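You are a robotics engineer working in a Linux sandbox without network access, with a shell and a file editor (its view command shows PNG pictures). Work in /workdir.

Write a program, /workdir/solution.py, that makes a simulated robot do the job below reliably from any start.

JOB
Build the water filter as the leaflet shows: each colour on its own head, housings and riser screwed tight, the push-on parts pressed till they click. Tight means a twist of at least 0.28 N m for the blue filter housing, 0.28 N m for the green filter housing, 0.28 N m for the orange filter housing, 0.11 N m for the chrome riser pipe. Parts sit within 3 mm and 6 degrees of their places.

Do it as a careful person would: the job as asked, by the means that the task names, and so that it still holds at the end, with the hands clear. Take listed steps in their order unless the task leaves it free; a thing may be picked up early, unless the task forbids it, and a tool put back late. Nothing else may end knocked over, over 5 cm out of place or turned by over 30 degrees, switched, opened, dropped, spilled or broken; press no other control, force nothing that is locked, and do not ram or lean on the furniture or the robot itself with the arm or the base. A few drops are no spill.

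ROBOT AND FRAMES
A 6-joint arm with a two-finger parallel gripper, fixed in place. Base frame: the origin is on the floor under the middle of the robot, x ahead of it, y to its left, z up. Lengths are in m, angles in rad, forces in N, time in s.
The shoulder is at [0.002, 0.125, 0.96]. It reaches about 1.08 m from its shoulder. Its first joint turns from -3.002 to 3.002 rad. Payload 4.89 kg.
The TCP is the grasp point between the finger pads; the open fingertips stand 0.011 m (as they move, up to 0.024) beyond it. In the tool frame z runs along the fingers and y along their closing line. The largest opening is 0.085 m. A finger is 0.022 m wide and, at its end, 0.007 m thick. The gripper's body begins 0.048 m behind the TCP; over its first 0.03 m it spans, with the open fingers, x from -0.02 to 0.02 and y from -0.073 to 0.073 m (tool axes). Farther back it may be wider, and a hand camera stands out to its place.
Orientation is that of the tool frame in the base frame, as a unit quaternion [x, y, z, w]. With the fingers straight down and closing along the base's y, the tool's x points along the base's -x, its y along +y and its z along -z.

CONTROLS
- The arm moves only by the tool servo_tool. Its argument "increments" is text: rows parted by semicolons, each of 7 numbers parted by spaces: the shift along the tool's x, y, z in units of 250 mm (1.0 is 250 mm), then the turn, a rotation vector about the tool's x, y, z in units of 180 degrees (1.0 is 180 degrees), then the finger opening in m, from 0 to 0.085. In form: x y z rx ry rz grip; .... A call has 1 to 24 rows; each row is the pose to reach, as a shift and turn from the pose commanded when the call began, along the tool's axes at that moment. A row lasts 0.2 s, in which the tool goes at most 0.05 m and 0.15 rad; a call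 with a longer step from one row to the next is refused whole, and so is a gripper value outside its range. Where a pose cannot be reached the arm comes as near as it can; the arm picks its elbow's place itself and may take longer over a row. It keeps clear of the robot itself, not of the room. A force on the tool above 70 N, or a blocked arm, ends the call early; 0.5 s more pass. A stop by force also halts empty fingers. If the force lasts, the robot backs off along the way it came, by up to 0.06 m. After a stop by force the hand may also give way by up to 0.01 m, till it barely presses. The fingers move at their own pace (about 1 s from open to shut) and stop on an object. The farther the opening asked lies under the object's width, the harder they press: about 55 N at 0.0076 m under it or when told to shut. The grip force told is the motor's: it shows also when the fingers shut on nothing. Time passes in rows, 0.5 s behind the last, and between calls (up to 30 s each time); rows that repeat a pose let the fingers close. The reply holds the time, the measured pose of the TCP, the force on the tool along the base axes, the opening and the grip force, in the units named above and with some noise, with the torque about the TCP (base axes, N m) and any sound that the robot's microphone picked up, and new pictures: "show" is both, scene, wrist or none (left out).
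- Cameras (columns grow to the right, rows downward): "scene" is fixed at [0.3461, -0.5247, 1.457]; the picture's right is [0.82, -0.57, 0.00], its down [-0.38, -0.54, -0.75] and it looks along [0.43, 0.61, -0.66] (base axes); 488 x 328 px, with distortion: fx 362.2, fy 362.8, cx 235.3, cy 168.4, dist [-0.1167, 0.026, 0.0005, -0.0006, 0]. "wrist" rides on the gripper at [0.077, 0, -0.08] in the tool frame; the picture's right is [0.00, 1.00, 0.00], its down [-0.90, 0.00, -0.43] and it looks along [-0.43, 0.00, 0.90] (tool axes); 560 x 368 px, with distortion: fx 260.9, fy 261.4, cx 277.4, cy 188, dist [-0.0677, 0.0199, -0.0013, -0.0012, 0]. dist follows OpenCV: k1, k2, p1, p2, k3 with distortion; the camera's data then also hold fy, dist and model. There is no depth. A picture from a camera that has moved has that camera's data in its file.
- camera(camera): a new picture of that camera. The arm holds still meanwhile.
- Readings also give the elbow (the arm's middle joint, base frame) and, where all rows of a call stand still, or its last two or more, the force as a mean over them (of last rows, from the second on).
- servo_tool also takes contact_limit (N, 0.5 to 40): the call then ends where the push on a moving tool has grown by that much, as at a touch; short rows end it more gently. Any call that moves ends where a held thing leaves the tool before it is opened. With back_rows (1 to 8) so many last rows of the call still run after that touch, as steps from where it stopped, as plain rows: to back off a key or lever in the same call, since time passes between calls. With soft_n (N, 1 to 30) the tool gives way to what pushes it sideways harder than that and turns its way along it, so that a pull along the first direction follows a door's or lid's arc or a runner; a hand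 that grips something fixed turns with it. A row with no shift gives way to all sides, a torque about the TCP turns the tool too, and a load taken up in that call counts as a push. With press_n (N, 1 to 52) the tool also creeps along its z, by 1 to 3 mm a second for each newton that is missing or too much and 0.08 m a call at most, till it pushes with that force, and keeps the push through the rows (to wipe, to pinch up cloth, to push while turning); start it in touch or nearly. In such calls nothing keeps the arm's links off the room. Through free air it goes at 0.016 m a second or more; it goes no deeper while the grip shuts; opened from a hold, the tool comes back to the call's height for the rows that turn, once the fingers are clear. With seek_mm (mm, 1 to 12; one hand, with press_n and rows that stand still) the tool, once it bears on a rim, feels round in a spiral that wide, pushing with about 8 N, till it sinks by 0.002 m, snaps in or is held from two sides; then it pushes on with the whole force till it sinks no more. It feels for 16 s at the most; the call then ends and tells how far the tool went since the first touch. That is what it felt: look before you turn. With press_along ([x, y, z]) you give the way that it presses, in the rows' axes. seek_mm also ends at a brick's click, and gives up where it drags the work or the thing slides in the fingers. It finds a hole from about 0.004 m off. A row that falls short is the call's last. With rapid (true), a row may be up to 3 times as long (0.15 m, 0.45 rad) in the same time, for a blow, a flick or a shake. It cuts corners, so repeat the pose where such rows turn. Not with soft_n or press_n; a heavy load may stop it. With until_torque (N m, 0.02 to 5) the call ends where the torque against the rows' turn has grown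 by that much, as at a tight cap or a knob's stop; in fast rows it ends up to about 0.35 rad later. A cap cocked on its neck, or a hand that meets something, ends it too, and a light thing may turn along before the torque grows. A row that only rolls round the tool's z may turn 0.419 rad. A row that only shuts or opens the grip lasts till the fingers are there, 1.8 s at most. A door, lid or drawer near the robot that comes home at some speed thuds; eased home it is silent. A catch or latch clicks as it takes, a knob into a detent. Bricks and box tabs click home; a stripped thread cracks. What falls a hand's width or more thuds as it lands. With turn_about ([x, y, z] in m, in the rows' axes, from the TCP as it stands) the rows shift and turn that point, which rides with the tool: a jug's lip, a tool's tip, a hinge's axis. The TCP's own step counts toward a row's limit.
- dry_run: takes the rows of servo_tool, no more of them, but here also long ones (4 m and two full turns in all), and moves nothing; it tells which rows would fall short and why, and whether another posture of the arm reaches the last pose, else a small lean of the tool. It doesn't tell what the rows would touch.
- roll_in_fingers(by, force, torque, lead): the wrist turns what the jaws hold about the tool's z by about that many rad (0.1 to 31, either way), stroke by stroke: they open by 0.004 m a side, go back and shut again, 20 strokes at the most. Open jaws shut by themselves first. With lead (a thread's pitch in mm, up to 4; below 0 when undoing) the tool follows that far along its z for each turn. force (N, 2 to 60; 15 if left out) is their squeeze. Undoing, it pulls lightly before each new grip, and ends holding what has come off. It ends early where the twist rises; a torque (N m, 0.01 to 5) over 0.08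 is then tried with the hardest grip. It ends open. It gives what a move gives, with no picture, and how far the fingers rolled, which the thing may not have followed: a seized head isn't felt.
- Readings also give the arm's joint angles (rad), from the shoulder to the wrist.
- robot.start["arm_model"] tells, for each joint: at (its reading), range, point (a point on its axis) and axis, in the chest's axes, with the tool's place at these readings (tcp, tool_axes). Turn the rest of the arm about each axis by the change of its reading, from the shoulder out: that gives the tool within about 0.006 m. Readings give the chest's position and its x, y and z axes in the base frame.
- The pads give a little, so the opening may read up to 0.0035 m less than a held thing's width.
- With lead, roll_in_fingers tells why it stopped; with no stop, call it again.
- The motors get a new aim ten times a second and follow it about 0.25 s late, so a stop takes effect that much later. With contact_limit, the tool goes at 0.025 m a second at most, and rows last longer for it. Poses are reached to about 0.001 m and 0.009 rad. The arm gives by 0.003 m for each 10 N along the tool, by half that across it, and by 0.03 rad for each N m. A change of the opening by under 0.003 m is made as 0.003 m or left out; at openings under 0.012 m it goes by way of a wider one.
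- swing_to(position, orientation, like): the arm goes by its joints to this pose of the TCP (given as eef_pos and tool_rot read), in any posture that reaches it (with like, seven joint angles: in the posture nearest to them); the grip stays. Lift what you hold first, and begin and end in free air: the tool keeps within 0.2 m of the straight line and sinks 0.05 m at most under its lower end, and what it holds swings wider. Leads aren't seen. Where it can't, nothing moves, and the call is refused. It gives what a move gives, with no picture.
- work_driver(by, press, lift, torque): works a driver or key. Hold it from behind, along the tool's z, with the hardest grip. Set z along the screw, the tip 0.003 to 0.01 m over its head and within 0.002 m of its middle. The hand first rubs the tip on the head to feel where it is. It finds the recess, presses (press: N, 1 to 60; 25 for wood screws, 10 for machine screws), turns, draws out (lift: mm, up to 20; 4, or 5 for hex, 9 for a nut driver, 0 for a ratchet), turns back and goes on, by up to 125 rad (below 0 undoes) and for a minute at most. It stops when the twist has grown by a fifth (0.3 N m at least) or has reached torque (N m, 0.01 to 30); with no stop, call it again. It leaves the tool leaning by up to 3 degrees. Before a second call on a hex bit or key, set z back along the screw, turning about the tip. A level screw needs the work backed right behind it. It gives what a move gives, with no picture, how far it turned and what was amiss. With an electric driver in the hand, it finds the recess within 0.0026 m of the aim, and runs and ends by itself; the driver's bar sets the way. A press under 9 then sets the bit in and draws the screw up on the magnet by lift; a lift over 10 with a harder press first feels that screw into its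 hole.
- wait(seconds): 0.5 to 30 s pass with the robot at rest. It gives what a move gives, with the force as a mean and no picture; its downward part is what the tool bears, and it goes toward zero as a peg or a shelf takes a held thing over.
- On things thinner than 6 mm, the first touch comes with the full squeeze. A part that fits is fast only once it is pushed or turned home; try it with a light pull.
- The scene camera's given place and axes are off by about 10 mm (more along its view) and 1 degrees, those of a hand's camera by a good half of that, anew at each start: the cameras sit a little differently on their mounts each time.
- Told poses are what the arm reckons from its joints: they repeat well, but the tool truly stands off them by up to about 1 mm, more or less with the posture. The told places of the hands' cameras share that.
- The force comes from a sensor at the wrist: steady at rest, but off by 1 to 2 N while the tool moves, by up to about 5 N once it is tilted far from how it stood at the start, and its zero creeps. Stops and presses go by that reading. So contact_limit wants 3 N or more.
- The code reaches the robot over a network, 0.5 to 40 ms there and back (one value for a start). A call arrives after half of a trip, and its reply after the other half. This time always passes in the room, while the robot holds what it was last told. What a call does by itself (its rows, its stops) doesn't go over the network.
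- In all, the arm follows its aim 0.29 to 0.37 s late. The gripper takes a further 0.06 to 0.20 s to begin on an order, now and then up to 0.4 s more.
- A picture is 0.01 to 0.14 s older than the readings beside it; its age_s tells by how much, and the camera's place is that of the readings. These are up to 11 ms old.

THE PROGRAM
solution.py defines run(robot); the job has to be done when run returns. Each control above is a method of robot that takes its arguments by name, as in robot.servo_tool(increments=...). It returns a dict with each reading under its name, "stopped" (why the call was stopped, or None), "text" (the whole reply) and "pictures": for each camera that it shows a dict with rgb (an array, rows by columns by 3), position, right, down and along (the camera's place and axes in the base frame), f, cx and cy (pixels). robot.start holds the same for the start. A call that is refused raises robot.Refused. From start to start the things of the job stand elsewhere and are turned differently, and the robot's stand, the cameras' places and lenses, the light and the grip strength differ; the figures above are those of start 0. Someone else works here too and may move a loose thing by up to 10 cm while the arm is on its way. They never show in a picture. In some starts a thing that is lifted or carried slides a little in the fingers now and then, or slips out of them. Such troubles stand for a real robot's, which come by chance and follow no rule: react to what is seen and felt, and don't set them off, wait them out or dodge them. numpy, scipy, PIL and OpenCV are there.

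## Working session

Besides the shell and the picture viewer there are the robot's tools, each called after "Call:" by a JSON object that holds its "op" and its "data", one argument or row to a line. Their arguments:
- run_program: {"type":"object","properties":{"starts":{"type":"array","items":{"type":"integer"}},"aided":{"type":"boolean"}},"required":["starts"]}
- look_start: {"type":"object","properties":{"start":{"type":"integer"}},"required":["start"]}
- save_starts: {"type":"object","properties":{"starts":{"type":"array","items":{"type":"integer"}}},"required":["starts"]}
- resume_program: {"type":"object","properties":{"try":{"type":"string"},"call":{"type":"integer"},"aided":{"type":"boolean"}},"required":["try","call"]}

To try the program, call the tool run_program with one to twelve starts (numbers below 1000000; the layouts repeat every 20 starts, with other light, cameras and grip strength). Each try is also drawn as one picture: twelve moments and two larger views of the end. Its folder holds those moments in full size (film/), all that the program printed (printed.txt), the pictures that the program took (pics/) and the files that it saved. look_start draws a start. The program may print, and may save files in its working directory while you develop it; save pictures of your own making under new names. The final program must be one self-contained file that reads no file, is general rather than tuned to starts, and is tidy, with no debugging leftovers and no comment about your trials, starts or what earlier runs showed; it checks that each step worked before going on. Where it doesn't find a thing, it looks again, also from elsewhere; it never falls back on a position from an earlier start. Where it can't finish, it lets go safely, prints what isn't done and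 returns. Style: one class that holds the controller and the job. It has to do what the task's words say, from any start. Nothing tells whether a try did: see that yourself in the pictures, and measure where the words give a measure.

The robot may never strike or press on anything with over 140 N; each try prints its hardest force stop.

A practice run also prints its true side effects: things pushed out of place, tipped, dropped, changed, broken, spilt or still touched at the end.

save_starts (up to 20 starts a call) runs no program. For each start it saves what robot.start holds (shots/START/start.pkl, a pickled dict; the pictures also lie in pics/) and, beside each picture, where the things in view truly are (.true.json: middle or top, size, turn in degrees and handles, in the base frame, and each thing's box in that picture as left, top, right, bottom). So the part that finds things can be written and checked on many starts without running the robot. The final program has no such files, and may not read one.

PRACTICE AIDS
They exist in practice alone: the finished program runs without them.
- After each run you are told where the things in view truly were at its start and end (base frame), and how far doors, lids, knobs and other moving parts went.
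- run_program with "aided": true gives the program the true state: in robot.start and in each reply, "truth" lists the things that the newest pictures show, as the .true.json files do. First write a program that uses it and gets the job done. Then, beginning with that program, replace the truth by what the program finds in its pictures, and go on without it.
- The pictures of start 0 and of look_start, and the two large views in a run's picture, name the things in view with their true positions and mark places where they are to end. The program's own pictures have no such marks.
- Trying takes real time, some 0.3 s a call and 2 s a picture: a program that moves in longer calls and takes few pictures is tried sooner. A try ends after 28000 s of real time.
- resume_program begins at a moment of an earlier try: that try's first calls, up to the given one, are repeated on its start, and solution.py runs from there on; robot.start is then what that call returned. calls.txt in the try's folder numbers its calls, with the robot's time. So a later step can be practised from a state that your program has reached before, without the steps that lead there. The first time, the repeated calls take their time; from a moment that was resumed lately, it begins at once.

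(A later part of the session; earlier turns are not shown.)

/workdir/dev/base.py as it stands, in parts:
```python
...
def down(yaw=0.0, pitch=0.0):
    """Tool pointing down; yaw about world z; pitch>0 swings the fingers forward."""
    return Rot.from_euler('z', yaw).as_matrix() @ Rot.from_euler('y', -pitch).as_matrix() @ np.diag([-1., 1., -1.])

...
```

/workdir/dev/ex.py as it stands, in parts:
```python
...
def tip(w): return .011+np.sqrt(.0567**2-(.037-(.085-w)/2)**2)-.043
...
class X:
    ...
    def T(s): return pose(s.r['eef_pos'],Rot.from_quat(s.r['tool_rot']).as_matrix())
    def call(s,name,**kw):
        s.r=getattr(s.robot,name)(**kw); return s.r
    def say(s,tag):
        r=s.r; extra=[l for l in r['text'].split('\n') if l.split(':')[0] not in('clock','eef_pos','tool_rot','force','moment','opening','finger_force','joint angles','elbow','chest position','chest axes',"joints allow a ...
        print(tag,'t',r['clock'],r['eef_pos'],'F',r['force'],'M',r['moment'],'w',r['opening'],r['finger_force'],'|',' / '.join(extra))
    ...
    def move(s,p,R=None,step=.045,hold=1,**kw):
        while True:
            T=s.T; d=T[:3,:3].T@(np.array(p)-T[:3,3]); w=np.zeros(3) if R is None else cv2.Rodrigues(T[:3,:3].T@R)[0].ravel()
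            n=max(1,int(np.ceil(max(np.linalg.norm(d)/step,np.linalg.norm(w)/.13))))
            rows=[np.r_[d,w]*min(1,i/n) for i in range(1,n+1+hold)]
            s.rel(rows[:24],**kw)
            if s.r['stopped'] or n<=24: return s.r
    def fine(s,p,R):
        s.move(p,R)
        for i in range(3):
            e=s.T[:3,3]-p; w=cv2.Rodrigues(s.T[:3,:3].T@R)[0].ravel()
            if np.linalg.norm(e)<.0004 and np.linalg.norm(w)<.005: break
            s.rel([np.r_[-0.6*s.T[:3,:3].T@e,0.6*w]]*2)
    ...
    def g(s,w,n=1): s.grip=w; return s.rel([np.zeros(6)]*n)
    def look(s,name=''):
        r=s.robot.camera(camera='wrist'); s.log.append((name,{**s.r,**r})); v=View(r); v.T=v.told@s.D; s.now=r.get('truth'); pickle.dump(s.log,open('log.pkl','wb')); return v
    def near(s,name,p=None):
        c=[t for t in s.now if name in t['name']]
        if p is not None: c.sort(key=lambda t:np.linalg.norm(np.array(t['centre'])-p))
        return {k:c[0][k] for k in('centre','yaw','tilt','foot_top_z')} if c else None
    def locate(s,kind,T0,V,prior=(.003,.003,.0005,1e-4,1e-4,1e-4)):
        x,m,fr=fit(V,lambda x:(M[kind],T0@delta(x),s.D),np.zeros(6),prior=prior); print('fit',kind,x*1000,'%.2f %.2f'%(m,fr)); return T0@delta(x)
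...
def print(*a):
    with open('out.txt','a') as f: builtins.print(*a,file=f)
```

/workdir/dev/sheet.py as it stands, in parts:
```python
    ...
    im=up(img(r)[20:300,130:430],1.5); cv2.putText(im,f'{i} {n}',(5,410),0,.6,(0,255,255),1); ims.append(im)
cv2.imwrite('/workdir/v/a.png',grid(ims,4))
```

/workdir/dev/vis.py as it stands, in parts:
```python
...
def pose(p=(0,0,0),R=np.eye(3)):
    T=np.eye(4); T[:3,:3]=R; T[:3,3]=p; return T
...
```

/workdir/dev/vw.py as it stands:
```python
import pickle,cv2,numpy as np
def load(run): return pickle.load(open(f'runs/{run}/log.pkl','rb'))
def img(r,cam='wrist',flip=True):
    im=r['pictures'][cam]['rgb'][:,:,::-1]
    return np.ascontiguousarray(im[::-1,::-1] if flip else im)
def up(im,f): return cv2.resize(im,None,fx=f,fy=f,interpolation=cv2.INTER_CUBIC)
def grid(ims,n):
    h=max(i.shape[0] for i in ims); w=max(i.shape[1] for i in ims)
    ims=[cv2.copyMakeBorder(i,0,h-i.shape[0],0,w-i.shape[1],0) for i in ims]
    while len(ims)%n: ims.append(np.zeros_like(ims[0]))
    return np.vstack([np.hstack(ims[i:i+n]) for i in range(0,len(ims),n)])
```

View /workdir/start0/pics/000_scene.png

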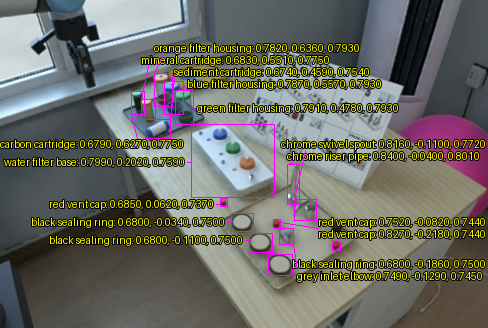

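```bash
cd /workdir; cat runs/008_start1/out.txt | cut -c1-200; ls v runs/008_start1; python3 -c "
import json;d=json.load(open('shots/1/pics/000_scene.true.json'))
print(d if not isinstance(d,list) else '\n'.join(map(str,d)))" | cut -c1-3000
```

```text
down t 8.1 [0.5746, -0.0829, 0.7623] F [0.0, -0.2, 0.1] M [0.03, 0.04, -0.01] w 0.0665 0.1 | 
grip t 9.7 [0.5747, -0.0829, 0.7623] F [-0.2, -0.2, 0.0] M [0.03, 0.0, -0.01] w 0.0544 3.2 | mean force: [-0.13, -0.24, -0.02]
up t 10.6 [0.5746, -0.0829, 0.7623] F [-0.1, -0.3, -0.1] M [0.05, 0.0, -0.01] w 0.0544 3.1 | 
      {'centre': [0.575, -0.083, 0.751], 'yaw': -89.0, 'tilt': 0, 'foot_top_z': [0.749, 0.753]}
up t 11.5 [0.5744, -0.0828, 0.7639] F [-0.1, -0.4, -0.3] M [0.06, -0.01, 0.0] w 0.0544 2.9 | 
      {'centre': [0.575, -0.083, 0.752], 'yaw': -89.0, 'tilt': 0, 'foot_top_z': [0.75, 0.754]}
up t 12.3 [0.5744, -0.0828, 0.7651] F [0.1, -0.4, -0.1] M [0.06, 0.03, 0.0] w 0.0541 1.9 | 
      {'centre': [0.575, -0.083, 0.752], 'yaw': -89.0, 'tilt': 0, 'foot_top_z': [0.75, 0.754]}
up t 13.2 [0.5743, -0.0828, 0.7661] F [-0.1, -0.5, -0.3] M [0.1, -0.02, -0.02] w 0.0541 1.9 | 
      {'centre': [0.575, -0.083, 0.752], 'yaw': -89.0, 'tilt': 0, 'foot_top_z': [0.75, 0.755]}
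up t 14.1 [0.5746, -0.0829, 0.7702] F [-0.2, -0.2, -0.3] M [0.03, 0.01, -0.01] w 0.0541 1.9 | 
      {'centre': [0.575, -0.083, 0.753], 'yaw': -89.0, 'tilt': 0, 'foot_top_z': [0.751, 0.755]}
up t 14.9 [0.5743, -0.0828, 0.7744] F [0.0, -0.6, -0.7] M [0.08, 0.02, 0.0] w 0.0532 0.0 | 
      {'centre': [0.575, -0.083, 0.75], 'yaw': -89.0, 'tilt': 0, 'foot_top_z': [0.748, 0.752]}
up t 15.8 [0.5743, -0.0827, 0.7782] F [0.1, -0.2, -0.4] M [0.05, 0.03, 0.0] w 0.0532 0.1 | 
      {'centre': [0.575, -0.083, 0.75], 'yaw': -89.0, 'tilt': 0, 'foot_top_z': [0.748, 0.752]}
down t 19.4 [0.5757, -0.1579, 0.7612] F [0.3, -0.1, 0.2] M [0.02, 0.03, 0.0] w 0.0665 0.1 | 
grip t 21.7 [0.5757, -0.1582, 0.7616] F [-0.2, -0.2, 0.3] M [0.03, -0.02, 0.02] w 0.0541 17.9 | mean force: [-0.04, -0.43, 0.29]
up t 22.5 [0.5757, -0.1582, 0.7616] F [-0.1, -0.5, 0.3] M [0.08, 0.0, 0.02] w 0.0541 17.4 | 
      {'centre': [0.576, -0.158, 0.751], 'yaw': -89.0, 'tilt': 0, 'foot_top_z': [0.748, 0.753]}
up t 23.4 [0.5759, -0.1582, 0.7633] F [0.0, -0.1, -0.1] M [0.04, 0.0, 0.0] w 0.0541 17.7 | 
      {'centre': [0.576, -0.158, 0.752], 'yaw': -89.0, 'tilt': 0, 'foot_top_z': [0.75, 0.754]}
up t 24.3 [0.5757, -0.158, 0.7642] F [0.2, 0.0, -0.2] M [-0.02, 0.04, -0.03] w 0.0536 13.4 | 
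      {'centre': [0.576, -0.158, 0.753], 'yaw': -89.0, 'tilt': 0, 'foot_top_z': [0.751, 0.755]}
up t 25.1 [0.576, -0.1582, 0.7653] F [-0.4, 0.0, -0.6] M [0.0, -0.05, 0.0] w 0.0524 8.7 | 
      {'centre': [0.576, -0.158, 0.754], 'yaw': -89.0, 'tilt': 2, 'foot_top_z': [0.751, 0.756]}
up t 26.0 [0.5758, -0.1583, 0.7696] F [0.1, -0.1, -0.3] M [0.03, 0.03, 0.02] w 0.0503 3.0 | stopped in row 1: the held thing left the tool; the commanded pose is now the measured one
      {'centre': [0.576, -0.158, 0.753], 'yaw': -89.0, 'tilt': 2, 'foot_top_z': [0.75, 0.757]}
up t 26.9 [0.5758, -0.1581, 0.7735] F [0.1, -0.6, -0.1] M [0.09, 0.05, -0.01] w 0.0496 0.6 | 
      {'centre': [0.576, -0.158, 0.752], 'yaw': -88.0, 'tilt': 5, 'foot_top_z': [0.748, 0.757]}
up t 27.8 [0.5759, -0.1585, 0.7772] F [0.2, -0.2, -0.2] M [0.06, 0.04, -0.01] w 0.0496 0.1 | 
      {'centre': [0.576, -0.157, 0.751], 'yaw': -89.0, 'tilt': 5, 'foot_top_z': [0.747, 0.755]}
down t 32.4 [0.5762, -0.2342, 0.7614] F [-0.4, -0.4, 0.3] M [0.06, -0.04, 0.03] w 0.0665 0.1 | 
grip t 34.2 [0.5762, -0.2342, 0.7616] F [-0.1, -0.1, 1.0] M [0.08, 0.01, 0.03] w 0.0541 45.6 | mean force: [-0.23, -0.15, 0.82]
up t 35.1 [0.576, -0.2341, 0.7626] F [-0.2, -0.5, 0.2] M [0.08, 0.01, 0.02] w 0.0541 45.8 | 
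      {'centre': [0.577, -0.234, 0.752], 'yaw': -89.0, 'tilt': 1, 'foot_top_z': [0.749, 0.754]}
up t 36.0 [0.5762, -0.234, 0.7636] F [-0.3, -0.2, -0.2] M [0.03, -0.03, 0.0] w 0.0541 45.9 | 
      {'centre': [0.577, -0.234, 0.753], 'yaw': -89.0, 'tilt': 1, 'foot_top_z': [0.75, 0.755]}
up t 37.4 [0.5759, -0.2338, 0.7658] F [-0.6, 0.8, 0.1] M [-0.44, 0.04, 0.2] w 0.0488 36.1 | stops so far: 1, the hardest at 70 N / stopped in row 1: the force on the tool passed its limit at 70 N (the
      {'centre': [0.579, -0.222, 0.772], 'yaw': -101.0, 'tilt': 56, 'foot_top_z': [0.745, 0.8]}
up t 38.2 [0.5762, -0.2343, 0.7658] F [-0.6, -0.8, 0.9] M [0.81, -0.01, -0.1] w 0.0488 44.7 | stops so far: 1, the hardest at 70 N
      {'centre': [0.58, -0.223, 0.772], 'yaw': -103.0, 'tilt': 56, 'foot_top_z': [0.744, 0.8]}
up t 39.1 [0.5759, -0.2338, 0.7692] F [0.4, 0.3, -4.4] M [-0.14, 0.07, -0.05] w 0.0488 44.5 | stops so far: 1, the hardest at 70 N
      {'centre': [0.58, -0.223, 0.775], 'yaw': -104.0, 'tilt': 56, 'foot_top_z': [0.747, 0.804]}
up t 40.0 [0.5762, -0.2342, 0.7743] F [0.5, 0.2, -3.8] M [-0.19, 0.09, -0.05] w 0.0488 44.7 | stops so far: 1, the hardest at 70 N
      {'centre': [0.581, -0.223, 0.78], 'yaw': -105.0, 'tilt': 56, 'foot_top_z': [0.751, 0.809]}
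up t 40.9 [0.5764, -0.2344, 0.779] F [-0.1, -0.1, -4.3] M [-0.14, 0.05, -0.1] w 0.0488 45.6 | stops so far: 1, the hardest at 70 N
      {'centre': [0.584, -0.228, 0.786], 'yaw': -123.0, 'tilt': 71, 'foot_top_z': [0.753, 0.819]}
runs/008_start1:
calls.txt
film
film.png
log.pkl
out.txt
pics
printed.txt
solution.py

v:
a.png
b.png
c.png
g0.png
g1.png
g2.png
g3.png
g4.png
l0.png
l1.png
l2.png
s0_scene.png
s0_wrist.png
{'time_s': 0.0, 'things': [{'name': 'water filter base', 'centre': [0.68, 0.15, 0.759], 'size': [0.31, 0.12, 0.059], 'yaw': -90.0, 'tilt': 0, 'foot_top_z': [0.73, 0.789], 'box': [156, 159, 259, 225]}, {'name': 'black sealing ring', 'centre': [0.575, -0.083, 0.75], 'size': [0.054, 0.054, 0.004], 'yaw': -89.0, 'tilt': 0, 'foot_top_z': [0.748, 0.752], 'box': [280, 191, 297, 208]}, {'name': 'black sealing ring', 'centre': [0.576, -0.159, 0.75], 'size': [0.054, 0.054, 0.004], 'yaw': -89.0, 'tilt': 0, 'foot_top_z': [0.748, 0.752], 'box': [302, 183, 319, 200]}, {'name': 'black sealing ring', 'centre': [0.577, -0.235, 0.75], 'size': [0.054, 0.054, 0.004], 'yaw': -89.0, 'tilt': 0, 'foot_top_z': [0.748, 0.752], 'box': [324, 176, 341, 192]}, {'name': 'sediment cartridge', 'centre': [0.576, 0.272, 0.747], 'size': [0.035, 0.035, 0.078], 'yaw': -121.0, 'tilt': 90, 'foot_top_z': [0.73, 0.765], 'box': [166, 227, 191, 243]}, {'name': 'blue filter housing', 'centre': [0.692, 0.489, 0.793], 'size': [0.055, 0.055, 0.113], 'yaw': -81.0, 'tilt': 0, 'foot_top_z': [0.736, 0.849], 'box': [84, 208, 114, 231]}, {'name': 'red vent cap', 'centre': [0.569, 0.028, 0.737], 'size': [0.018, 0.018, 0.015], 'yaw': -151.0, 'tilt': 0, 'foot_top_z': [0.73, 0.745], 'box': [253, 210, 259, 216]}, {'name': 'carbon cartridge', 'centre': [0.577, 0.548, 0.775], 'size': [0.035, 0.035, 0.078], 'yaw': -81.0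, 'tilt': 0, 'foot_top_z': [0.736, 0.814], 'box': [80, 256, 101, 269]}, {'name': 'green filter housing', 'centre': [0.704, 0.411, 0.793], 'size': [0.055, 0.055, 0.113], 'yaw': -81.0, 'tilt': 0, 'foot_top_z': [0.736, 0.849], 'box': [109, 196, 136, 219]}, {'name': 'red vent cap', 'centre': [0.648, -0.13, 0.744], 'size': [0.018, 0.018, 0.015], 'yaw': -89.0, 'tilt': 0, 'foot_top_z': [0.736, 0.751], 'box': [291, 171, 296, 178]}, {'name': 'mineral cartridge', 'centre': [0.589, 0.473, 0.775], 'size': [0.035, 0.035, 0.078], 'yaw': -81.0, 'tilt': 0, 'foot_top_z': [0.736, 0.814], 'box': [103, 245, 123, 258]}, {'name': 'orange filter housing', 'centre': [0.68, 0.567, 0.793], 'size': [0.055, 0.055, 0.113], 'yaw': -81.0, 'tilt': 0, 'foot_top_z': [0.736, 0.849], 'box': [59, 220, 91, 242]}, {'name': 'red vent cap', 'centre': [0.648, -0.182, 0.744], 'size': [0.018, 0.018, 0.015], 'yaw': -89.0, 'tilt': 0, 'foot_top_z': [0.736, 0.751], 'box': [305, 166, 312, 172]}, {'name': 'chrome riser pipe', 'centre': [0.735, -0.087, 0.801], 'size': [0.026, 0.026, 0.13], 'yaw': -89.0, 'tilt': 0, 'foot_top_z': [0.736, 0.866], 'box': [268, 139, 278, 158]}, {'name': 'chrome swivel spout', 'centre': [0.679, -0.107, 0.745], 'size': [0.025, 0.072, 0.072], 'yaw': 126.0, 'tilt': 90, 'foot_top_z': [0.728, 0.763], 'box': [271, 157, 299, 175]}, {'name': 'grey inlet elbow', 'centre': [0.768, -0.235, 0.745], 'size': [0.019, 0.034, 0.03], 'yaw': -44.0, 'tilt': 90, 'foot_top_z': [0.733, 0.757], 'box': [303, 127, 315, 137]}]}
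```

```bash
cd /workdir; cat > dev/which.py <<'E'
import pickle,numpy as np
def which(robot):
    p=np.array(robot.start['pictures']['scene']['position'])
    return min(range(20),key=lambda s:np.linalg.norm(p-pickle.load(open(f'/workdir/shots/{s}/start.pkl','rb'))['pictures']['scene']['position']))
E
cat > solution.py <<'E'
import sys; sys.path.insert(0,'/workdir/dev')
from ex import *
from which import which
def rows(x,L,**kw):
    x.grip=L[-1][-1]
    return x.call('servo_tool',increments='; '.join(' '.join('%.6f'%v for v in [*(np.array(r[:3])/.25),*(np.array(r[3:6])/np.pi),r[6]]) for r in L),**kw)
up=lambda d,g,y=0,rz=0:[0,y,-d,0,0,rz,g]
V=[(.744,.050,[up(.03,.05)],{}),(.744,.052,[up(.03,.052)],{}),(.744,.050,[up(.06,.05)],{'rapid':True}),
   (.7475,.050,[up(.03,.05)],{}),(.7475,.050,[up(.02,.05),up(.04,.035)],{}),(.7475,.047,[up(.03,.047)],{}),
   (.741,.050,[up(.03,.05)],{}),(.741,.0535,[up(.03,.0535)],{}),(.741,.050,[up(.002*i,.05,0,.1*i) for i in range(1,15)],{}),
   (.741,.050,[up(.001*i,.05,.0015*(-1)**i) for i in range(1,20)],{}),(.741,.050,[up(.001*i,.05) for i in range(1,20)],{}),(.741,.052,[up(.001*i,.052) for i in range(1,20)],{})]
def run(robot):
    S=which(robot); x=X(robot,S)
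    rings=sorted([t['centre'] for t in x.tr if 'ring' in t['name']],key=lambda c:-c[1])
    for k,c in enumerate(rings):
        zt,sq,L,kw=V[(S*3+k)%len(V)]; print('==',(S*3+k)%len(V),zt,sq,kw)
        x.grip=.066; x.move([*x.T[:2,3],.95]); x.move([*c[:2],.95],down()); x.move([*c[:2],.82])
        P=x.locate('ring',pose([*c[:2],.748]),[x.look('pre')]); p=P[:2,3]
        x.fine(np.r_[p,zt+tip(.054)],down()); x.g(sq,3); x.say('grip')
        rows(x,L,**kw); x.say('up'); x.look('up'); print('     ',c,x.near('ring',[*p,.76]))
        x.move([*p,.85]); x.look('up'); x.say('up'); print('     ',x.near('ring',[*p,.79]))
E
python3 -c "
import pickle
for s in range(4):
    L=pickle.load(open(f'runs/005_start{s}/log.pkl','rb')); print([t['centre'] for t in L[0][1]['truth'] if 'ring' in t['name']])"
```

```text
[[0.68, -0.034, 0.75], [0.68, -0.11, 0.75], [0.68, -0.186, 0.75]]
[[0.575, -0.083, 0.75], [0.576, -0.159, 0.75], [0.577, -0.235, 0.75]]
[[0.613, 0.021, 0.75], [0.612, -0.055, 0.75], [0.612, -0.131, 0.75]]
[[0.668, -0.045, 0.75], [0.675, -0.12, 0.75], [0.683, -0.196, 0.75]]
```

Call:
{"op": "run_program", "data": {
  "starts": [0,1,2,3],
  "aided": true
}}

```text
start 0: the program ran to its end; ended at 34 s after 34 calls; force stops 0; side effects: none; picture: runs/009_start0/film.png
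truly, at the start (base frame, m): water filter base middle [0.799, 0.202, 0.759], turned -94.0 degrees; black sealing ring middle [0.68, -0.034, 0.75], turned -90.0 degrees; black sealing ring middle [0.68, -0.11, 0.75], turned -90.0 degrees; black sealing ring middle [0.68, -0.186, 0.75], turned -90.0 degrees; sediment cartridge middle [0.674, 0.459, 0.754], turned 100.0 degrees; blue filter housing middle [0.787, 0.557, 0.793], turned -87.0 degrees; red vent cap middle [0.685, 0.062, 0.737], turned -149.0 degrees; carbon cartridge middle [0.679, 0.627, 0.775], turned -87.0 degrees; green filter housing middle [0.791, 0.478, 0.793], turned -87.0 degrees; red vent cap middle [0.752, -0.082, 0.744], turned -90.0 degrees; mineral cartridge middle [0.683, 0.551, 0.775], turned -87.0 degrees; orange filter housing middle [0.782, 0.636, 0.793], turned -87.0 degrees; red vent cap middle [0.827, -0.218, 0.744], turned 8.0 degrees; chrome riser pipe middle [0.84, -0.04, 0.801], turned -90.0 degrees; chrome swivel spout middle [0.816, -0.11, 0.772], turned -90.0 degrees; grey inlet elbow middle [0.749, -0.129, 0.745], turned -98.0 degrees
truly, at the end (base frame, m): water filter base middle [0.799, 0.202, 0.759], turned -94.0 degrees; black sealing ring middle [0.68, -0.034, 0.75], turned -90.0 degrees; black sealing ring middle [0.68, -0.11, 0.75], turned -90.0 degrees; black sealing ring middle [0.68, -0.186, 0.75], turned -90.0 degrees; sediment cartridge middle [0.674, 0.459, 0.754], turned 100.0 degrees; blue filter housing middle [0.787, 0.557, 0.793], turned -87.0 degrees; red vent cap middle [0.685, 0.062, 0.737], turned -149.0 degrees; carbon cartridge middle [0.679, 0.627, 0.775], turned -87.0 degrees; green filter housing middle [0.791, 0.478, 0.793], turned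 -87.0 degrees; red vent cap middle [0.752, -0.082, 0.744], turned -90.0 degrees; mineral cartridge middle [0.683, 0.551, 0.775], turned -87.0 degrees; orange filter housing middle [0.782, 0.636, 0.793], turned -87.0 degrees; red vent cap middle [0.827, -0.218, 0.744], turned 8.0 degrees; chrome riser pipe middle [0.84, -0.04, 0.801], turned -90.0 degrees; chrome swivel spout middle [0.816, -0.11, 0.772], turned -90.0 degrees; grey inlet elbow middle [0.749, -0.129, 0.745], turned -98.0 degrees

start 1: the program ran to its end; ended at 38 s after 39 calls; force stops 0; side effects: none; picture: runs/009_start1/film.png
truly, at the start (base frame, m): water filter base middle [0.68, 0.15, 0.759], turned -90.0 degrees; black sealing ring middle [0.575, -0.083, 0.75], turned -89.0 degrees; black sealing ring middle [0.576, -0.159, 0.75], turned -89.0 degrees; black sealing ring middle [0.577, -0.235, 0.75], turned -89.0 degrees; sediment cartridge middle [0.576, 0.272, 0.747], turned -121.0 degrees; blue filter housing middle [0.692, 0.489, 0.793], turned -81.0 degrees; red vent cap middle [0.569, 0.028, 0.737], turned -151.0 degrees; carbon cartridge middle [0.577, 0.548, 0.775], turned -81.0 degrees; green filter housing middle [0.704, 0.411, 0.793], turned -81.0 degrees; red vent cap middle [0.648, -0.13, 0.744], turned -89.0 degrees; mineral cartridge middle [0.589, 0.473, 0.775], turned -81.0 degrees; orange filter housing middle [0.68, 0.567, 0.793], turned -81.0 degrees; red vent cap middle [0.648, -0.182, 0.744], turned -89.0 degrees; chrome riser pipe middle [0.735, -0.087, 0.801], turned -89.0 degrees; chrome swivel spout middle [0.679, -0.107, 0.745], turned 126.0 degrees; grey inlet elbow middle [0.768, -0.235, 0.745], turned -44.0 degrees
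truly, at the end (base frame, m): water filter base middle [0.68, 0.15, 0.759], turned -90.0 degrees; black sealing ring middle [0.574, -0.081, 0.751], turned -90.0 degrees; black sealing ring middle [0.576, -0.159, 0.75], turned -89.0 degrees; black sealing ring middle [0.577, -0.235, 0.75], turned -89.0 degrees; sediment cartridge middle [0.576, 0.272, 0.747], turned -121.0 degrees; blue filter housing middle [0.692, 0.489, 0.793], turned -81.0 degrees; red vent cap middle [0.569, 0.028, 0.737], turned -151.0 degrees; carbon cartridge middle [0.577, 0.548, 0.775], turned -81.0 degrees; green filter housing middle [0.704, 0.411, 0.793], turned -81.0 degrees; red vent cap middle [0.648, -0.13, 0.744], turned -89.0 degrees; mineral cartridge middle [0.589, 0.473, 0.775], turned -81.0 degrees; orange filter housing middle [0.68, 0.567, 0.793], turned -81.0 degrees; red vent cap middle [0.648, -0.182, 0.744], turned -89.0 degrees; chrome riser pipe middle [0.735, -0.087, 0.801], turned -89.0 degrees; chrome swivel spout middle [0.679, -0.107, 0.746], turned 126.0 degrees; grey inlet elbow middle [0.767, -0.235, 0.745], turned -44.0 degrees

start 2: the program ran to its end; ended at 42 s after 38 calls; force stops 0; side effects: none; picture: runs/009_start2/film.png
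truly, at the start (base frame, m): water filter base middle [0.73, 0.25, 0.759], turned -90.0 degrees; black sealing ring middle [0.613, 0.021, 0.75], turned -90.0 degrees; black sealing ring middle [0.612, -0.055, 0.75], turned -90.0 degrees; black sealing ring middle [0.612, -0.131, 0.75], turned -90.0 degrees; sediment cartridge middle [0.606, 0.404, 0.747], turned 154.0 degrees; blue filter housing middle [0.746, 0.576, 0.793], turned -100.0 degrees; red vent cap middle [0.83, 0.098, 0.737], turned 100.0 degrees; carbon cartridge middle [0.657, 0.669, 0.775], turned -100.0 degrees; green filter housing middle [0.732, 0.498, 0.793], turned -100.0 degrees; red vent cap middle [0.747, -0.123, 0.744], turned 176.0 degrees; mineral cartridge middle [0.644, 0.594, 0.775], turned -100.0 degrees; orange filter housing middle [0.76, 0.654, 0.793], turned -100.0 degrees; red vent cap middle [0.747, -0.157, 0.744], turned 0.0 degrees; chrome riser pipe middle [0.773, 0.015, 0.801], turned -90.0 degrees; chrome swivel spout middle [0.797, -0.064, 0.749], turned 71.0 degrees; grey inlet elbow middle [0.799, -0.141, 0.745], turned -43.0 degrees
truly, at the end (base frame, m): water filter base middle [0.73, 0.25, 0.759], turned -90.0 degrees; black sealing ring middle [0.61, 0.035, 0.75], turned 104.0 degrees; black sealing ring middle [0.613, -0.055, 0.75], turned -90.0 degrees; black sealing ring middle [0.612, -0.131, 0.75], turned -116.0 degrees; sediment cartridge middle [0.606, 0.404, 0.747], turned 154.0 degrees; blue filter housing middle [0.746, 0.576, 0.793], turned -100.0 degrees; red vent cap middle [0.83, 0.098, 0.737], turned 100.0 degrees; carbon cartridge middle [0.657, 0.669, 0.775], turned -100.0 degrees; green filter housing middle [0.732, 0.498, 0.793], turned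 -100.0 degrees; red vent cap middle [0.747, -0.123, 0.744], turned 176.0 degrees; mineral cartridge middle [0.644, 0.594, 0.775], turned -100.0 degrees; orange filter housing middle [0.76, 0.654, 0.793], turned -100.0 degrees; red vent cap middle [0.747, -0.157, 0.744], turned 0.0 degrees; chrome riser pipe middle [0.772, 0.015, 0.801], turned -90.0 degrees; chrome swivel spout middle [0.797, -0.064, 0.749], turned 70.0 degrees; grey inlet elbow middle [0.799, -0.141, 0.745], turned -43.0 degrees

start 3: the program ran to its end; ended at 36 s after 34 calls; force stops 0; side effects: none; picture: runs/009_start3/film.png
truly, at the start (base frame, m): water filter base middle [0.819, 0.208, 0.759], turned -87.0 degrees; black sealing ring middle [0.668, -0.045, 0.75], turned -84.0 degrees; black sealing ring middle [0.675, -0.12, 0.75], turned -84.0 degrees; black sealing ring middle [0.683, -0.196, 0.75], turned -84.0 degrees; sediment cartridge middle [0.748, 0.442, 0.754], turned -76.0 degrees; blue filter housing middle [0.795, 0.55, 0.793], turned -80.0 degrees; red vent cap middle [0.76, -0.05, 0.744], turned 66.0 degrees; carbon cartridge middle [0.68, 0.607, 0.775], turned -80.0 degrees; green filter housing middle [0.809, 0.473, 0.793], turned -80.0 degrees; red vent cap middle [0.728, -0.129, 0.744], turned 11.0 degrees; mineral cartridge middle [0.693, 0.533, 0.775], turned -80.0 degrees; orange filter housing middle [0.782, 0.628, 0.793], turned -80.0 degrees; red vent cap middle [0.844, -0.143, 0.744], turned -110.0 degrees; chrome riser pipe middle [0.828, -0.035, 0.801], turned -84.0 degrees; chrome swivel spout middle [0.801, -0.094, 0.749], turned 168.0 degrees; grey inlet elbow middle [0.834, -0.18, 0.751], turned -84.0 degrees
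truly, at the end (base frame, m): water filter base middle [0.819, 0.208, 0.759], turned -87.0 degrees; black sealing ring middle [0.667, -0.045, 0.75], turned -85.0 degrees; black sealing ring middle [0.675, -0.12, 0.75], turned -81.0 degrees; black sealing ring middle [0.683, -0.196, 0.75], turned -84.0 degrees; sediment cartridge middle [0.748, 0.442, 0.754], turned -76.0 degrees; blue filter housing middle [0.795, 0.55, 0.793], turned -80.0 degrees; red vent cap middle [0.76, -0.05, 0.744], turned 66.0 degrees; carbon cartridge middle [0.68, 0.607, 0.775], turned -80.0 degrees; green filter housing middle [0.809, 0.473, 0.793], turned -80.0 degrees; red vent cap middle [0.728, -0.129, 0.744], turned 11.0 degrees; mineral cartridge middle [0.693, 0.533, 0.775], turned -80.0 degrees; orange filter housing middle [0.782, 0.628, 0.793], turned -80.0 degrees; red vent cap middle [0.844, -0.143, 0.744], turned -110.0 degrees; chrome riser pipe middle [0.828, -0.035, 0.801], turned -85.0 degrees; chrome swivel spout middle [0.801, -0.094, 0.749], turned 171.0 degrees; grey inlet elbow middle [0.834, -0.18, 0.751], turned -84.0 degrees
```

```bash
cd /workdir; cat runs/009*/out.txt | grep -v '^fit' | sed 's/M \[[^]]*\]//; s/| mean.*//' | cut -c1-170
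```

```text
== 0 0.744 0.05 {}
grip t 12.3 [0.6807, -0.034, 0.7642] F [0.3, -0.1, 0.4]  w 0.0543 21.0 
up t 13.1 [0.6805, -0.0336, 0.7941] F [0.0, -0.5, -0.7]  w 0.0492 0.0 | stopped in row 1: the held thing left the tool; the commanded pose is now the measured one
      [0.68, -0.034, 0.75] {'centre': [0.68, -0.034, 0.75], 'yaw': -90.0, 'tilt': 0, 'foot_top_z': [0.748, 0.753]}
up t 14.4 [0.6811, -0.0341, 0.8505] F [0.5, -0.1, -0.3]  w 0.0492 0.0 | 
      {'centre': [0.68, -0.034, 0.75], 'yaw': -90.0, 'tilt': 0, 'foot_top_z': [0.748, 0.752]}
== 1 0.744 0.052 {}
grip t 22.9 [0.6808, -0.11, 0.7644] F [0.4, -0.1, 0.5]  w 0.0543 7.5 
up t 23.7 [0.6806, -0.1098, 0.7938] F [0.4, -0.5, -0.4]  w 0.0525 0.0 | stopped in row 1: the held thing left the tool; the commanded pose is now the measured one
      [0.68, -0.11, 0.75] {'centre': [0.68, -0.11, 0.75], 'yaw': -90.0, 'tilt': 0, 'foot_top_z': [0.748, 0.753]}
up t 25.1 [0.6806, -0.1099, 0.85] F [0.3, -0.4, -0.5]  w 0.0525 0.0 | 
      {'centre': [0.68, -0.11, 0.75], 'yaw': -90.0, 'tilt': 0, 'foot_top_z': [0.748, 0.752]}
== 2 0.744 0.05 {'rapid': True}
grip t 32.4 [0.6803, -0.1857, 0.7646] F [0.3, -0.1, 0.4]  w 0.0543 21.2 
up t 33.3 [0.6802, -0.1854, 0.8246] F [-0.2, 0.5, -0.1]  w 0.0495 0.0 | stopped in row 1: the held thing left the tool; the commanded pose is now the measured one
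      [0.68, -0.186, 0.75] {'centre': [0.68, -0.186, 0.75], 'yaw': -90.0, 'tilt': 0, 'foot_top_z': [0.748, 0.753]}
up t 34.4 [0.6803, -0.1852, 0.8499] F [0.2, -0.2, -0.2]  w 0.0495 0.0 | 
      {'centre': [0.68, -0.186, 0.75], 'yaw': -90.0, 'tilt': 0, 'foot_top_z': [0.748, 0.752]}
== 3 0.7475 0.05 {}
grip t 10.8 [0.574, -0.0821, 0.7679] F [-0.4, -0.3, -0.2]  w 0.0544 17.7 
up t 11.6 [0.574, -0.0821, 0.7981] F [-0.3, -0.5, -0.3]  w 0.0496 0.1 | stopped in row 1: the held thing left the tool; the commanded pose is now the measured one
      [0.575, -0.083, 0.75] {'centre': [0.574, -0.081, 0.751], 'yaw': -90.0, 'tilt': 7, 'foot_top_z': [0.745, 0.757]}
up t 12.9 [0.5742, -0.0822, 0.8503] F [0.1, -0.4, -0.5]  w 0.0496 0.0 | 
      {'centre': [0.574, -0.081, 0.751], 'yaw': -90.0, 'tilt': 6, 'foot_top_z': [0.745, 0.757]}
== 4 0.7475 0.05 {}
grip t 23.1 [0.5753, -0.1582, 0.7679] F [0.1, 0.0, 0.3]  w 0.0544 17.3 
up t 24.1 [0.575, -0.1582, 0.8078] F [-0.1, -0.3, -0.7]  w 0.0355 0.0 | stopped in row 2: the held thing left the tool; the commanded pose is now the measured one
      [0.576, -0.159, 0.75] {'centre': [0.576, -0.159, 0.75], 'yaw': -89.0, 'tilt': 0, 'foot_top_z': [0.748, 0.753]}
up t 25.2 [0.5753, -0.1574, 0.8501] F [-0.6, -0.2, -0.4]  w 0.0355 0.0 | 
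      {'centre': [0.576, -0.159, 0.75], 'yaw': -89.0, 'tilt': 0, 'foot_top_z': [0.748, 0.752]}
== 5 0.7475 0.047 {}
grip t 35.5 [0.5771, -0.2338, 0.7685] F [0.1, 0.2, 2.5]  w 0.0544 35.9 
up t 36.2 [0.577, -0.2341, 0.7982] F [-0.1, -0.5, 0.1]  w 0.0452 0.1 | stopped in row 1: the held thing left the tool; the commanded pose is now the measured one
      [0.577, -0.235, 0.75] {'centre': [0.577, -0.235, 0.752], 'yaw': -89.0, 'tilt': 3, 'foot_top_z': [0.748, 0.755]}
up t 38.1 [0.5765, -0.2338, 0.8496] F [-0.1, -0.2, -0.4]  w 0.0485 0.2 | 
      {'centre': [0.577, -0.235, 0.75], 'yaw': -89.0, 'tilt': 0, 'foot_top_z': [0.748, 0.752]}
== 6 0.741 0.05 {}
grip t 12.3 [0.6114, 0.0201, 0.7618] F [0.3, -0.5, 0.4]  w 0.0545 20.8 
up t 13.2 [0.6113, 0.0203, 0.7918] F [0.7, -0.6, -0.1]  w 0.0491 0.2 | stopped in row 1: the held thing left the tool; the commanded pose is now the measured one
      [0.613, 0.021, 0.75] {'centre': [0.611, 0.026, 0.773], 'yaw': 105.0, 'tilt': 135, 'foot_top_z': [0.749, 0.797]}
up t 14.6 [0.6112, 0.0201, 0.8497] F [-0.1, -1.1, 0.1]  w 0.0491 0.0 | 
      {'centre': [0.61, 0.036, 0.75], 'yaw': 104.0, 'tilt': 155, 'foot_top_z': [0.735, 0.764]}
== 7 0.741 0.0535 {}
grip t 25.4 [0.6105, -0.0556, 0.761] F [-0.1, -0.6, 0.4]  w 0.0545 3.0 
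up t 26.3 [0.6105, -0.0555, 0.7914] F [0.4, -1.1, 0.2]  w 0.0532 0.0 | 
      [0.612, -0.055, 0.75] {'centre': [0.613, -0.055, 0.75], 'yaw': -90.0, 'tilt': 0, 'foot_top_z': [0.748, 0.752]}
up t 27.6 [0.6115, -0.0555, 0.8503] F [0.0, -0.8, 0.0]  w 0.0532 0.1 | 
      {'centre': [0.613, -0.055, 0.75], 'yaw': -90.0, 'tilt': 0, 'foot_top_z': [0.748, 0.752]}
== 8 0.741 0.05 {}
grip t 38.6 [0.6111, -0.1317, 0.7614] F [-0.1, -0.1, 0.7]  w 0.0545 20.2 
up t 40.2 [0.6109, -0.1318, 0.7716] F [0.4, -0.9, -0.4]  w 0.0496 0.7 | stopped in row 5: the held thing left the tool; the commanded pose is now the measured one
      [0.612, -0.131, 0.75] {'centre': [0.612, -0.132, 0.755], 'yaw': -119.0, 'tilt': 1, 'foot_top_z': [0.752, 0.758]}
up t 41.6 [0.611, -0.1317, 0.8497] F [0.0, -0.4, 0.2]  w 0.0491 0.0 | 
      {'centre': [0.612, -0.131, 0.75], 'yaw': -116.0, 'tilt': 0, 'foot_top_z': [0.748, 0.753]}
== 9 0.741 0.05 {}
grip t 10.6 [0.6661, -0.0452, 0.7615] F [0.5, 0.0, 0.4]  w 0.0539 16.4 
up t 12.2 [0.6661, -0.0451, 0.7679] F [1.1, -0.3, 0.0]  w 0.0504 1.2 | stopped in row 7: the held thing left the tool; the commanded pose is now the measured one
      [0.668, -0.045, 0.75] {'centre': [0.668, -0.044, 0.753], 'yaw': -83.0, 'tilt': 1, 'foot_top_z': [0.75, 0.756]}
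up t 13.6 [0.666, -0.0453, 0.8505] F [0.9, 0.2, -0.7]  w 0.05 0.1 | 
      {'centre': [0.667, -0.045, 0.75], 'yaw': -85.0, 'tilt': 0, 'foot_top_z': [0.748, 0.753]}
== 10 0.741 0.05 {}
grip t 23.1 [0.6734, -0.1216, 0.7616] F [0.1, 0.7, 0.3]  w 0.0539 15.8 
up t 24.6 [0.673, -0.1215, 0.7669] F [1.0, 0.5, 0.5]  w 0.0511 2.4 | stopped in row 7: the held thing left the tool; the commanded pose is now the measured one
      [0.675, -0.12, 0.75] {'centre': [0.675, -0.121, 0.753], 'yaw': -84.0, 'tilt': 2, 'foot_top_z': [0.751, 0.756]}
up t 26.0 [0.6733, -0.1213, 0.8497] F [0.7, 0.4, -0.5]  w 0.05 0.0 | 
      {'centre': [0.675, -0.12, 0.75], 'yaw': -81.0, 'tilt': 0, 'foot_top_z': [0.748, 0.753]}
== 11 0.741 0.052 {}
grip t 33.5 [0.6802, -0.1966, 0.7617] F [0.9, 0.1, 0.4]  w 0.0539 7.1 
up t 35.0 [0.68, -0.1966, 0.7666] F [0.2, 0.5, -0.2]  w 0.0528 1.9 | stopped in row 6: the held thing left the tool; the commanded pose is now the measured one
      [0.683, -0.196, 0.75] {'centre': [0.683, -0.196, 0.753], 'yaw': -84.0, 'tilt': 0, 'foot_top_z': [0.751, 0.755]}
up t 36.3 [0.6799, -0.1967, 0.8501] F [0.4, 0.2, -0.7]  w 0.0522 0.0 | 
      {'centre': [0.683, -0.196, 0.75], 'yaw': -84.0, 'tilt': 0, 'foot_top_z': [0.748, 0.752]}
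```

```bash
cd /workdir; cat > dev/z.py <<'E'
import sys; sys.path.insert(0,'/workdir/dev')
from vw import *
ims=[]
for a in sys.argv[1:]:
    run,i=a.split(':'); n,r=load(run)[int(i)]
    im=up(img(r)[60:260,170:390],3.4); cv2.putText(im,a,(5,20),0,.6,(0,255,255),1); ims.append(im)
cv2.imwrite('/workdir/v/a.png',grid(ims,2))
E
python3 dev/z.py 009_start2:6 009_start2:7 009_start3:1 009_start3:4
```

```text
(no output)
```

View /workdir/v/a.png

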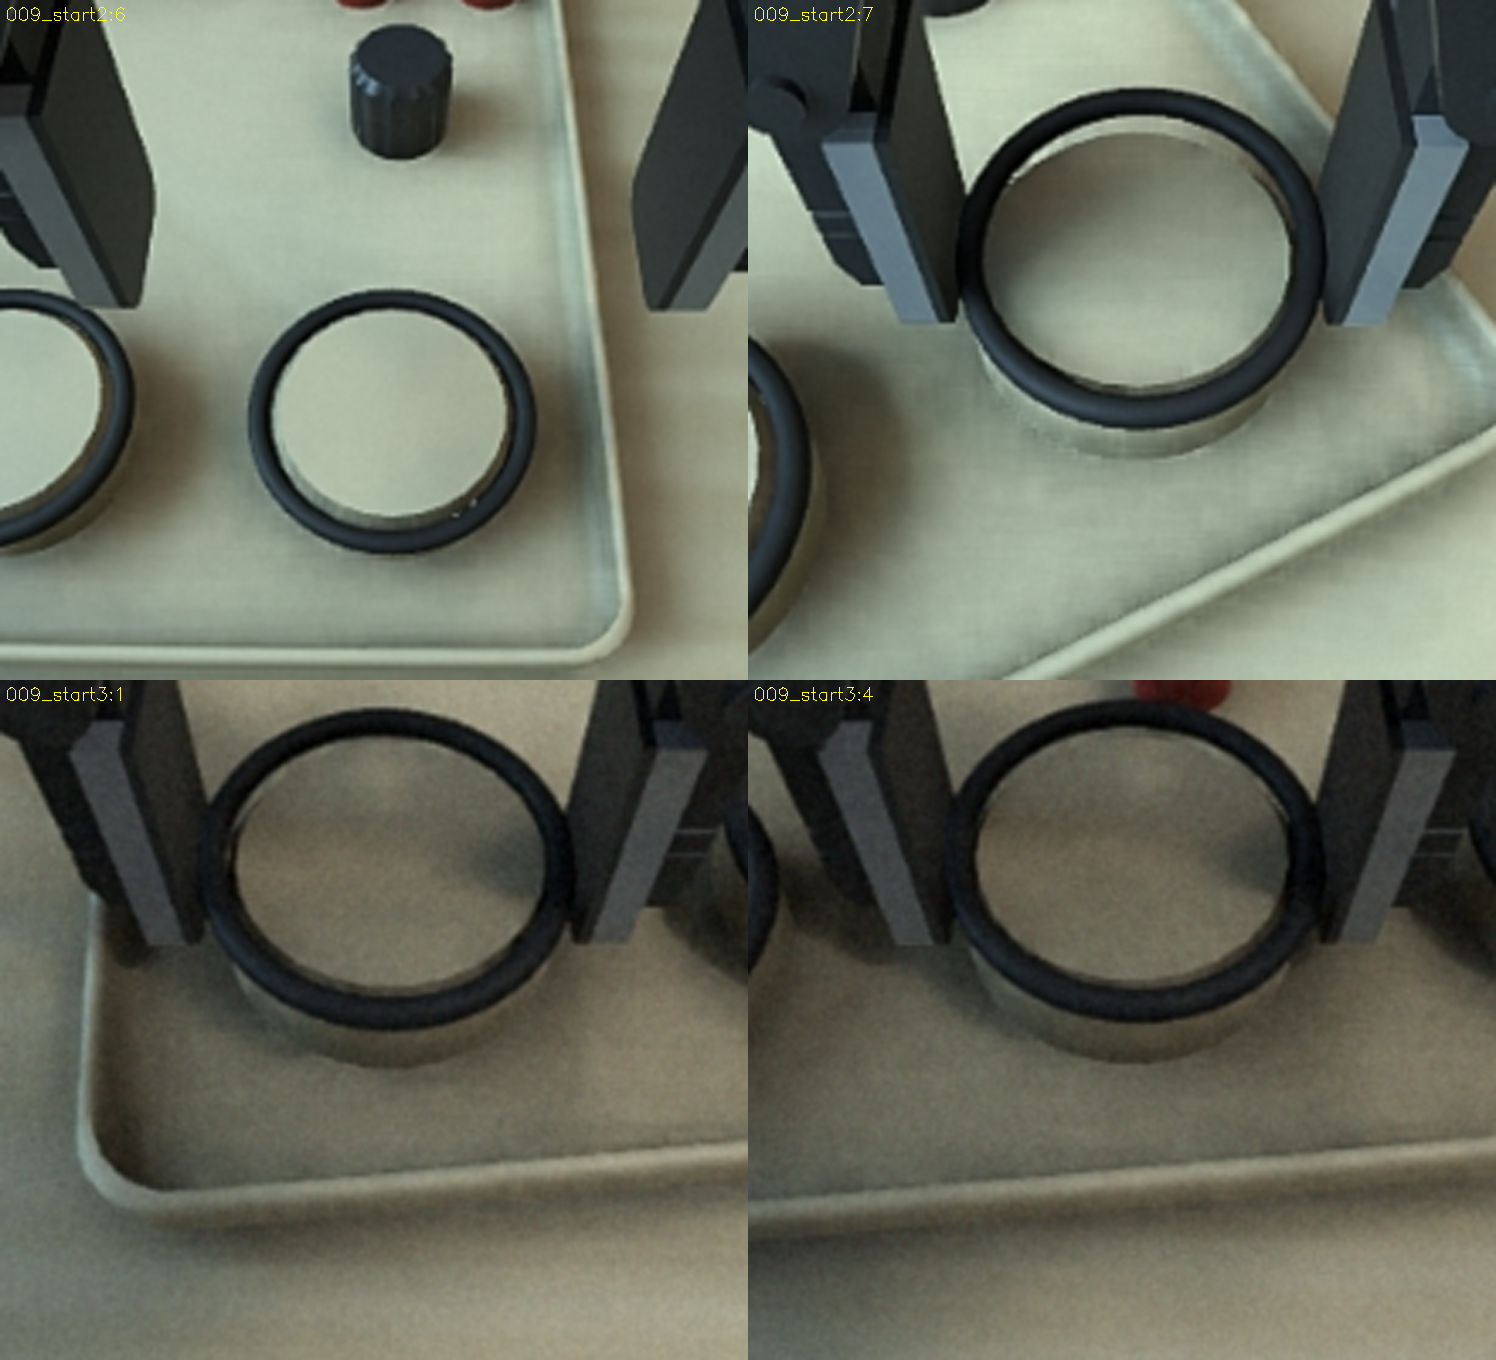

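```bash
cd /workdir; cat > solution.py <<'E'
import sys; sys.path.insert(0,'/workdir/dev')
from ex import *
from which import which
def rows(x,L,**kw):
    x.grip=L[-1][-1]
    return x.call('servo_tool',increments='; '.join(' '.join('%.6f'%v for v in [*(np.array(r[:3])/.25),*(np.array(r[3:6])/np.pi),r[6]]) for r in L),**kw)
up=lambda d,g,y=0,rz=0:[0,y,-d,0,0,rz,g]
V=[(.1,.040),(.1,.032),(.1,.024),(0,.040),(0,.032),(0,.024)]
def run(robot):
    S=which(robot); x=X(robot,S)
    rings=sorted([t['centre'] for t in x.tr if 'ring' in t['name']],key=lambda c:-c[1])
    for k,c in enumerate(rings):
        tw,sq=V[(S*3+k)%len(V)]; print('==',tw,sq)
        x.grip=.066; x.move([*x.T[:2,3],.95]); x.move([*c[:2],.95],down()); x.move([*c[:2],.82])
        P=x.locate('ring',pose([*c[:2],.748]),[x.look('pre')]); p=P[:2,3]
        def st(tag): x.say(tag); x.look(tag); print('      tip %.4f'%(x.T[2,3]-tip(x.r['opening'])),x.near('ring',[*p,.76]))
        x.fine(np.r_[p,.741+tip(.054)],down()); x.g(.05,3); st('grip')
        rows(x,[up(.002*i,.05,0,tw*i) for i in range(1,6)]); st('up')
        x.move([*p,.7495+tip(.05)]); x.g(.046,2); st('046')
        x.move([*p,.7535+tip(.045)]); st('top')
        rows(x,[up(tip(sq)-tip(.045),sq)]*2); st('sq')
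        x.move([*p,.80],step=.005); st('lift'); x.move([*p,.85]); st('lift')
E
```

```text
(no output)
```

Call:
{"op": "run_program", "data": {
  "starts": [2,3],
  "aided": true
}}

```text
start 2: the program ran to its end; ended at 61 s after 66 calls; force stops 0; side effects: none; picture: runs/010_start2/film.png
truly, at the start (base frame, m): water filter base middle [0.73, 0.25, 0.759], turned -90.0 degrees; black sealing ring middle [0.613, 0.021, 0.75], turned -90.0 degrees; black sealing ring middle [0.612, -0.055, 0.75], turned -90.0 degrees; black sealing ring middle [0.612, -0.131, 0.75], turned -90.0 degrees; sediment cartridge middle [0.606, 0.404, 0.747], turned 154.0 degrees; blue filter housing middle [0.746, 0.576, 0.793], turned -100.0 degrees; red vent cap middle [0.83, 0.098, 0.737], turned 100.0 degrees; carbon cartridge middle [0.657, 0.669, 0.775], turned -100.0 degrees; green filter housing middle [0.732, 0.498, 0.793], turned -100.0 degrees; red vent cap middle [0.747, -0.123, 0.744], turned 176.0 degrees; mineral cartridge middle [0.644, 0.594, 0.775], turned -100.0 degrees; orange filter housing middle [0.76, 0.654, 0.793], turned -100.0 degrees; red vent cap middle [0.747, -0.157, 0.744], turned 0.0 degrees; chrome riser pipe middle [0.773, 0.015, 0.801], turned -90.0 degrees; chrome swivel spout middle [0.797, -0.064, 0.749], turned 71.0 degrees; grey inlet elbow middle [0.799, -0.141, 0.745], turned -43.0 degrees
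truly, at the end (base frame, m): water filter base middle [0.73, 0.25, 0.759], turned -90.0 degrees; black sealing ring middle [0.612, 0.022, 0.75], turned -116.0 degrees; black sealing ring middle [0.605, -0.061, 0.749], turned 52.0 degrees; black sealing ring middle [0.614, -0.13, 0.75], turned -113.0 degrees; sediment cartridge middle [0.606, 0.404, 0.747], turned 154.0 degrees; blue filter housing middle [0.746, 0.576, 0.793], turned -100.0 degrees; red vent cap middle [0.83, 0.098, 0.737], turned 100.0 degrees; carbon cartridge middle [0.657, 0.669, 0.775], turned -100.0 degrees; green filter housing middle [0.732, 0.498, 0.793], turned -100.0 degrees; red vent cap middle [0.747, -0.124, 0.744], turned 177.0 degrees; mineral cartridge middle [0.644, 0.594, 0.775], turned -100.0 degrees; orange filter housing middle [0.76, 0.654, 0.793], turned -100.0 degrees; red vent cap middle [0.747, -0.158, 0.744], turned 1.0 degrees; chrome riser pipe middle [0.77, 0.014, 0.801], turned -89.0 degrees; chrome swivel spout middle [0.796, -0.064, 0.749], turned 71.0 degrees; grey inlet elbow middle [0.799, -0.141, 0.745], turned -42.0 degrees

start 3: the program ran to its end; ended at 61 s after 68 calls; force stops 0; side effects: wf seal2 is still touched; picture: runs/010_start3/film.png
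truly, at the start (base frame, m): water filter base middle [0.819, 0.208, 0.759], turned -87.0 degrees; black sealing ring middle [0.668, -0.045, 0.75], turned -84.0 degrees; black sealing ring middle [0.675, -0.12, 0.75], turned -84.0 degrees; black sealing ring middle [0.683, -0.196, 0.75], turned -84.0 degrees; sediment cartridge middle [0.748, 0.442, 0.754], turned -76.0 degrees; blue filter housing middle [0.795, 0.55, 0.793], turned -80.0 degrees; red vent cap middle [0.76, -0.05, 0.744], turned 66.0 degrees; carbon cartridge middle [0.68, 0.607, 0.775], turned -80.0 degrees; green filter housing middle [0.809, 0.473, 0.793], turned -80.0 degrees; red vent cap middle [0.728, -0.129, 0.744], turned 11.0 degrees; mineral cartridge middle [0.693, 0.533, 0.775], turned -80.0 degrees; orange filter housing middle [0.782, 0.628, 0.793], turned -80.0 degrees; red vent cap middle [0.844, -0.143, 0.744], turned -110.0 degrees; chrome riser pipe middle [0.828, -0.035, 0.801], turned -84.0 degrees; chrome swivel spout middle [0.801, -0.094, 0.749], turned 168.0 degrees; grey inlet elbow middle [0.834, -0.18, 0.751], turned -84.0 degrees
truly, at the end (base frame, m): water filter base middle [0.819, 0.208, 0.759], turned -87.0 degrees; black sealing ring middle [0.669, -0.044, 0.75], turned -78.0 degrees; black sealing ring middle [0.675, -0.119, 0.75], turned -77.0 degrees; black sealing ring middle [0.681, -0.195, 0.827], turned -75.0 degrees; sediment cartridge middle [0.748, 0.442, 0.754], turned -76.0 degrees; blue filter housing middle [0.795, 0.55, 0.793], turned -80.0 degrees; red vent cap middle [0.76, -0.049, 0.744], turned 66.0 degrees; carbon cartridge middle [0.68, 0.607, 0.775], turned -80.0 degrees; green filter housing middle [0.809, 0.473, 0.793], turned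 -80.0 degrees; red vent cap middle [0.728, -0.129, 0.744], turned 11.0 degrees; mineral cartridge middle [0.693, 0.533, 0.775], turned -80.0 degrees; orange filter housing middle [0.782, 0.628, 0.793], turned -80.0 degrees; red vent cap middle [0.844, -0.143, 0.744], turned -110.0 degrees; chrome riser pipe middle [0.828, -0.035, 0.801], turned -85.0 degrees; chrome swivel spout middle [0.802, -0.095, 0.746], turned -15.0 degrees; grey inlet elbow middle [0.834, -0.18, 0.751], turned -85.0 degrees
```

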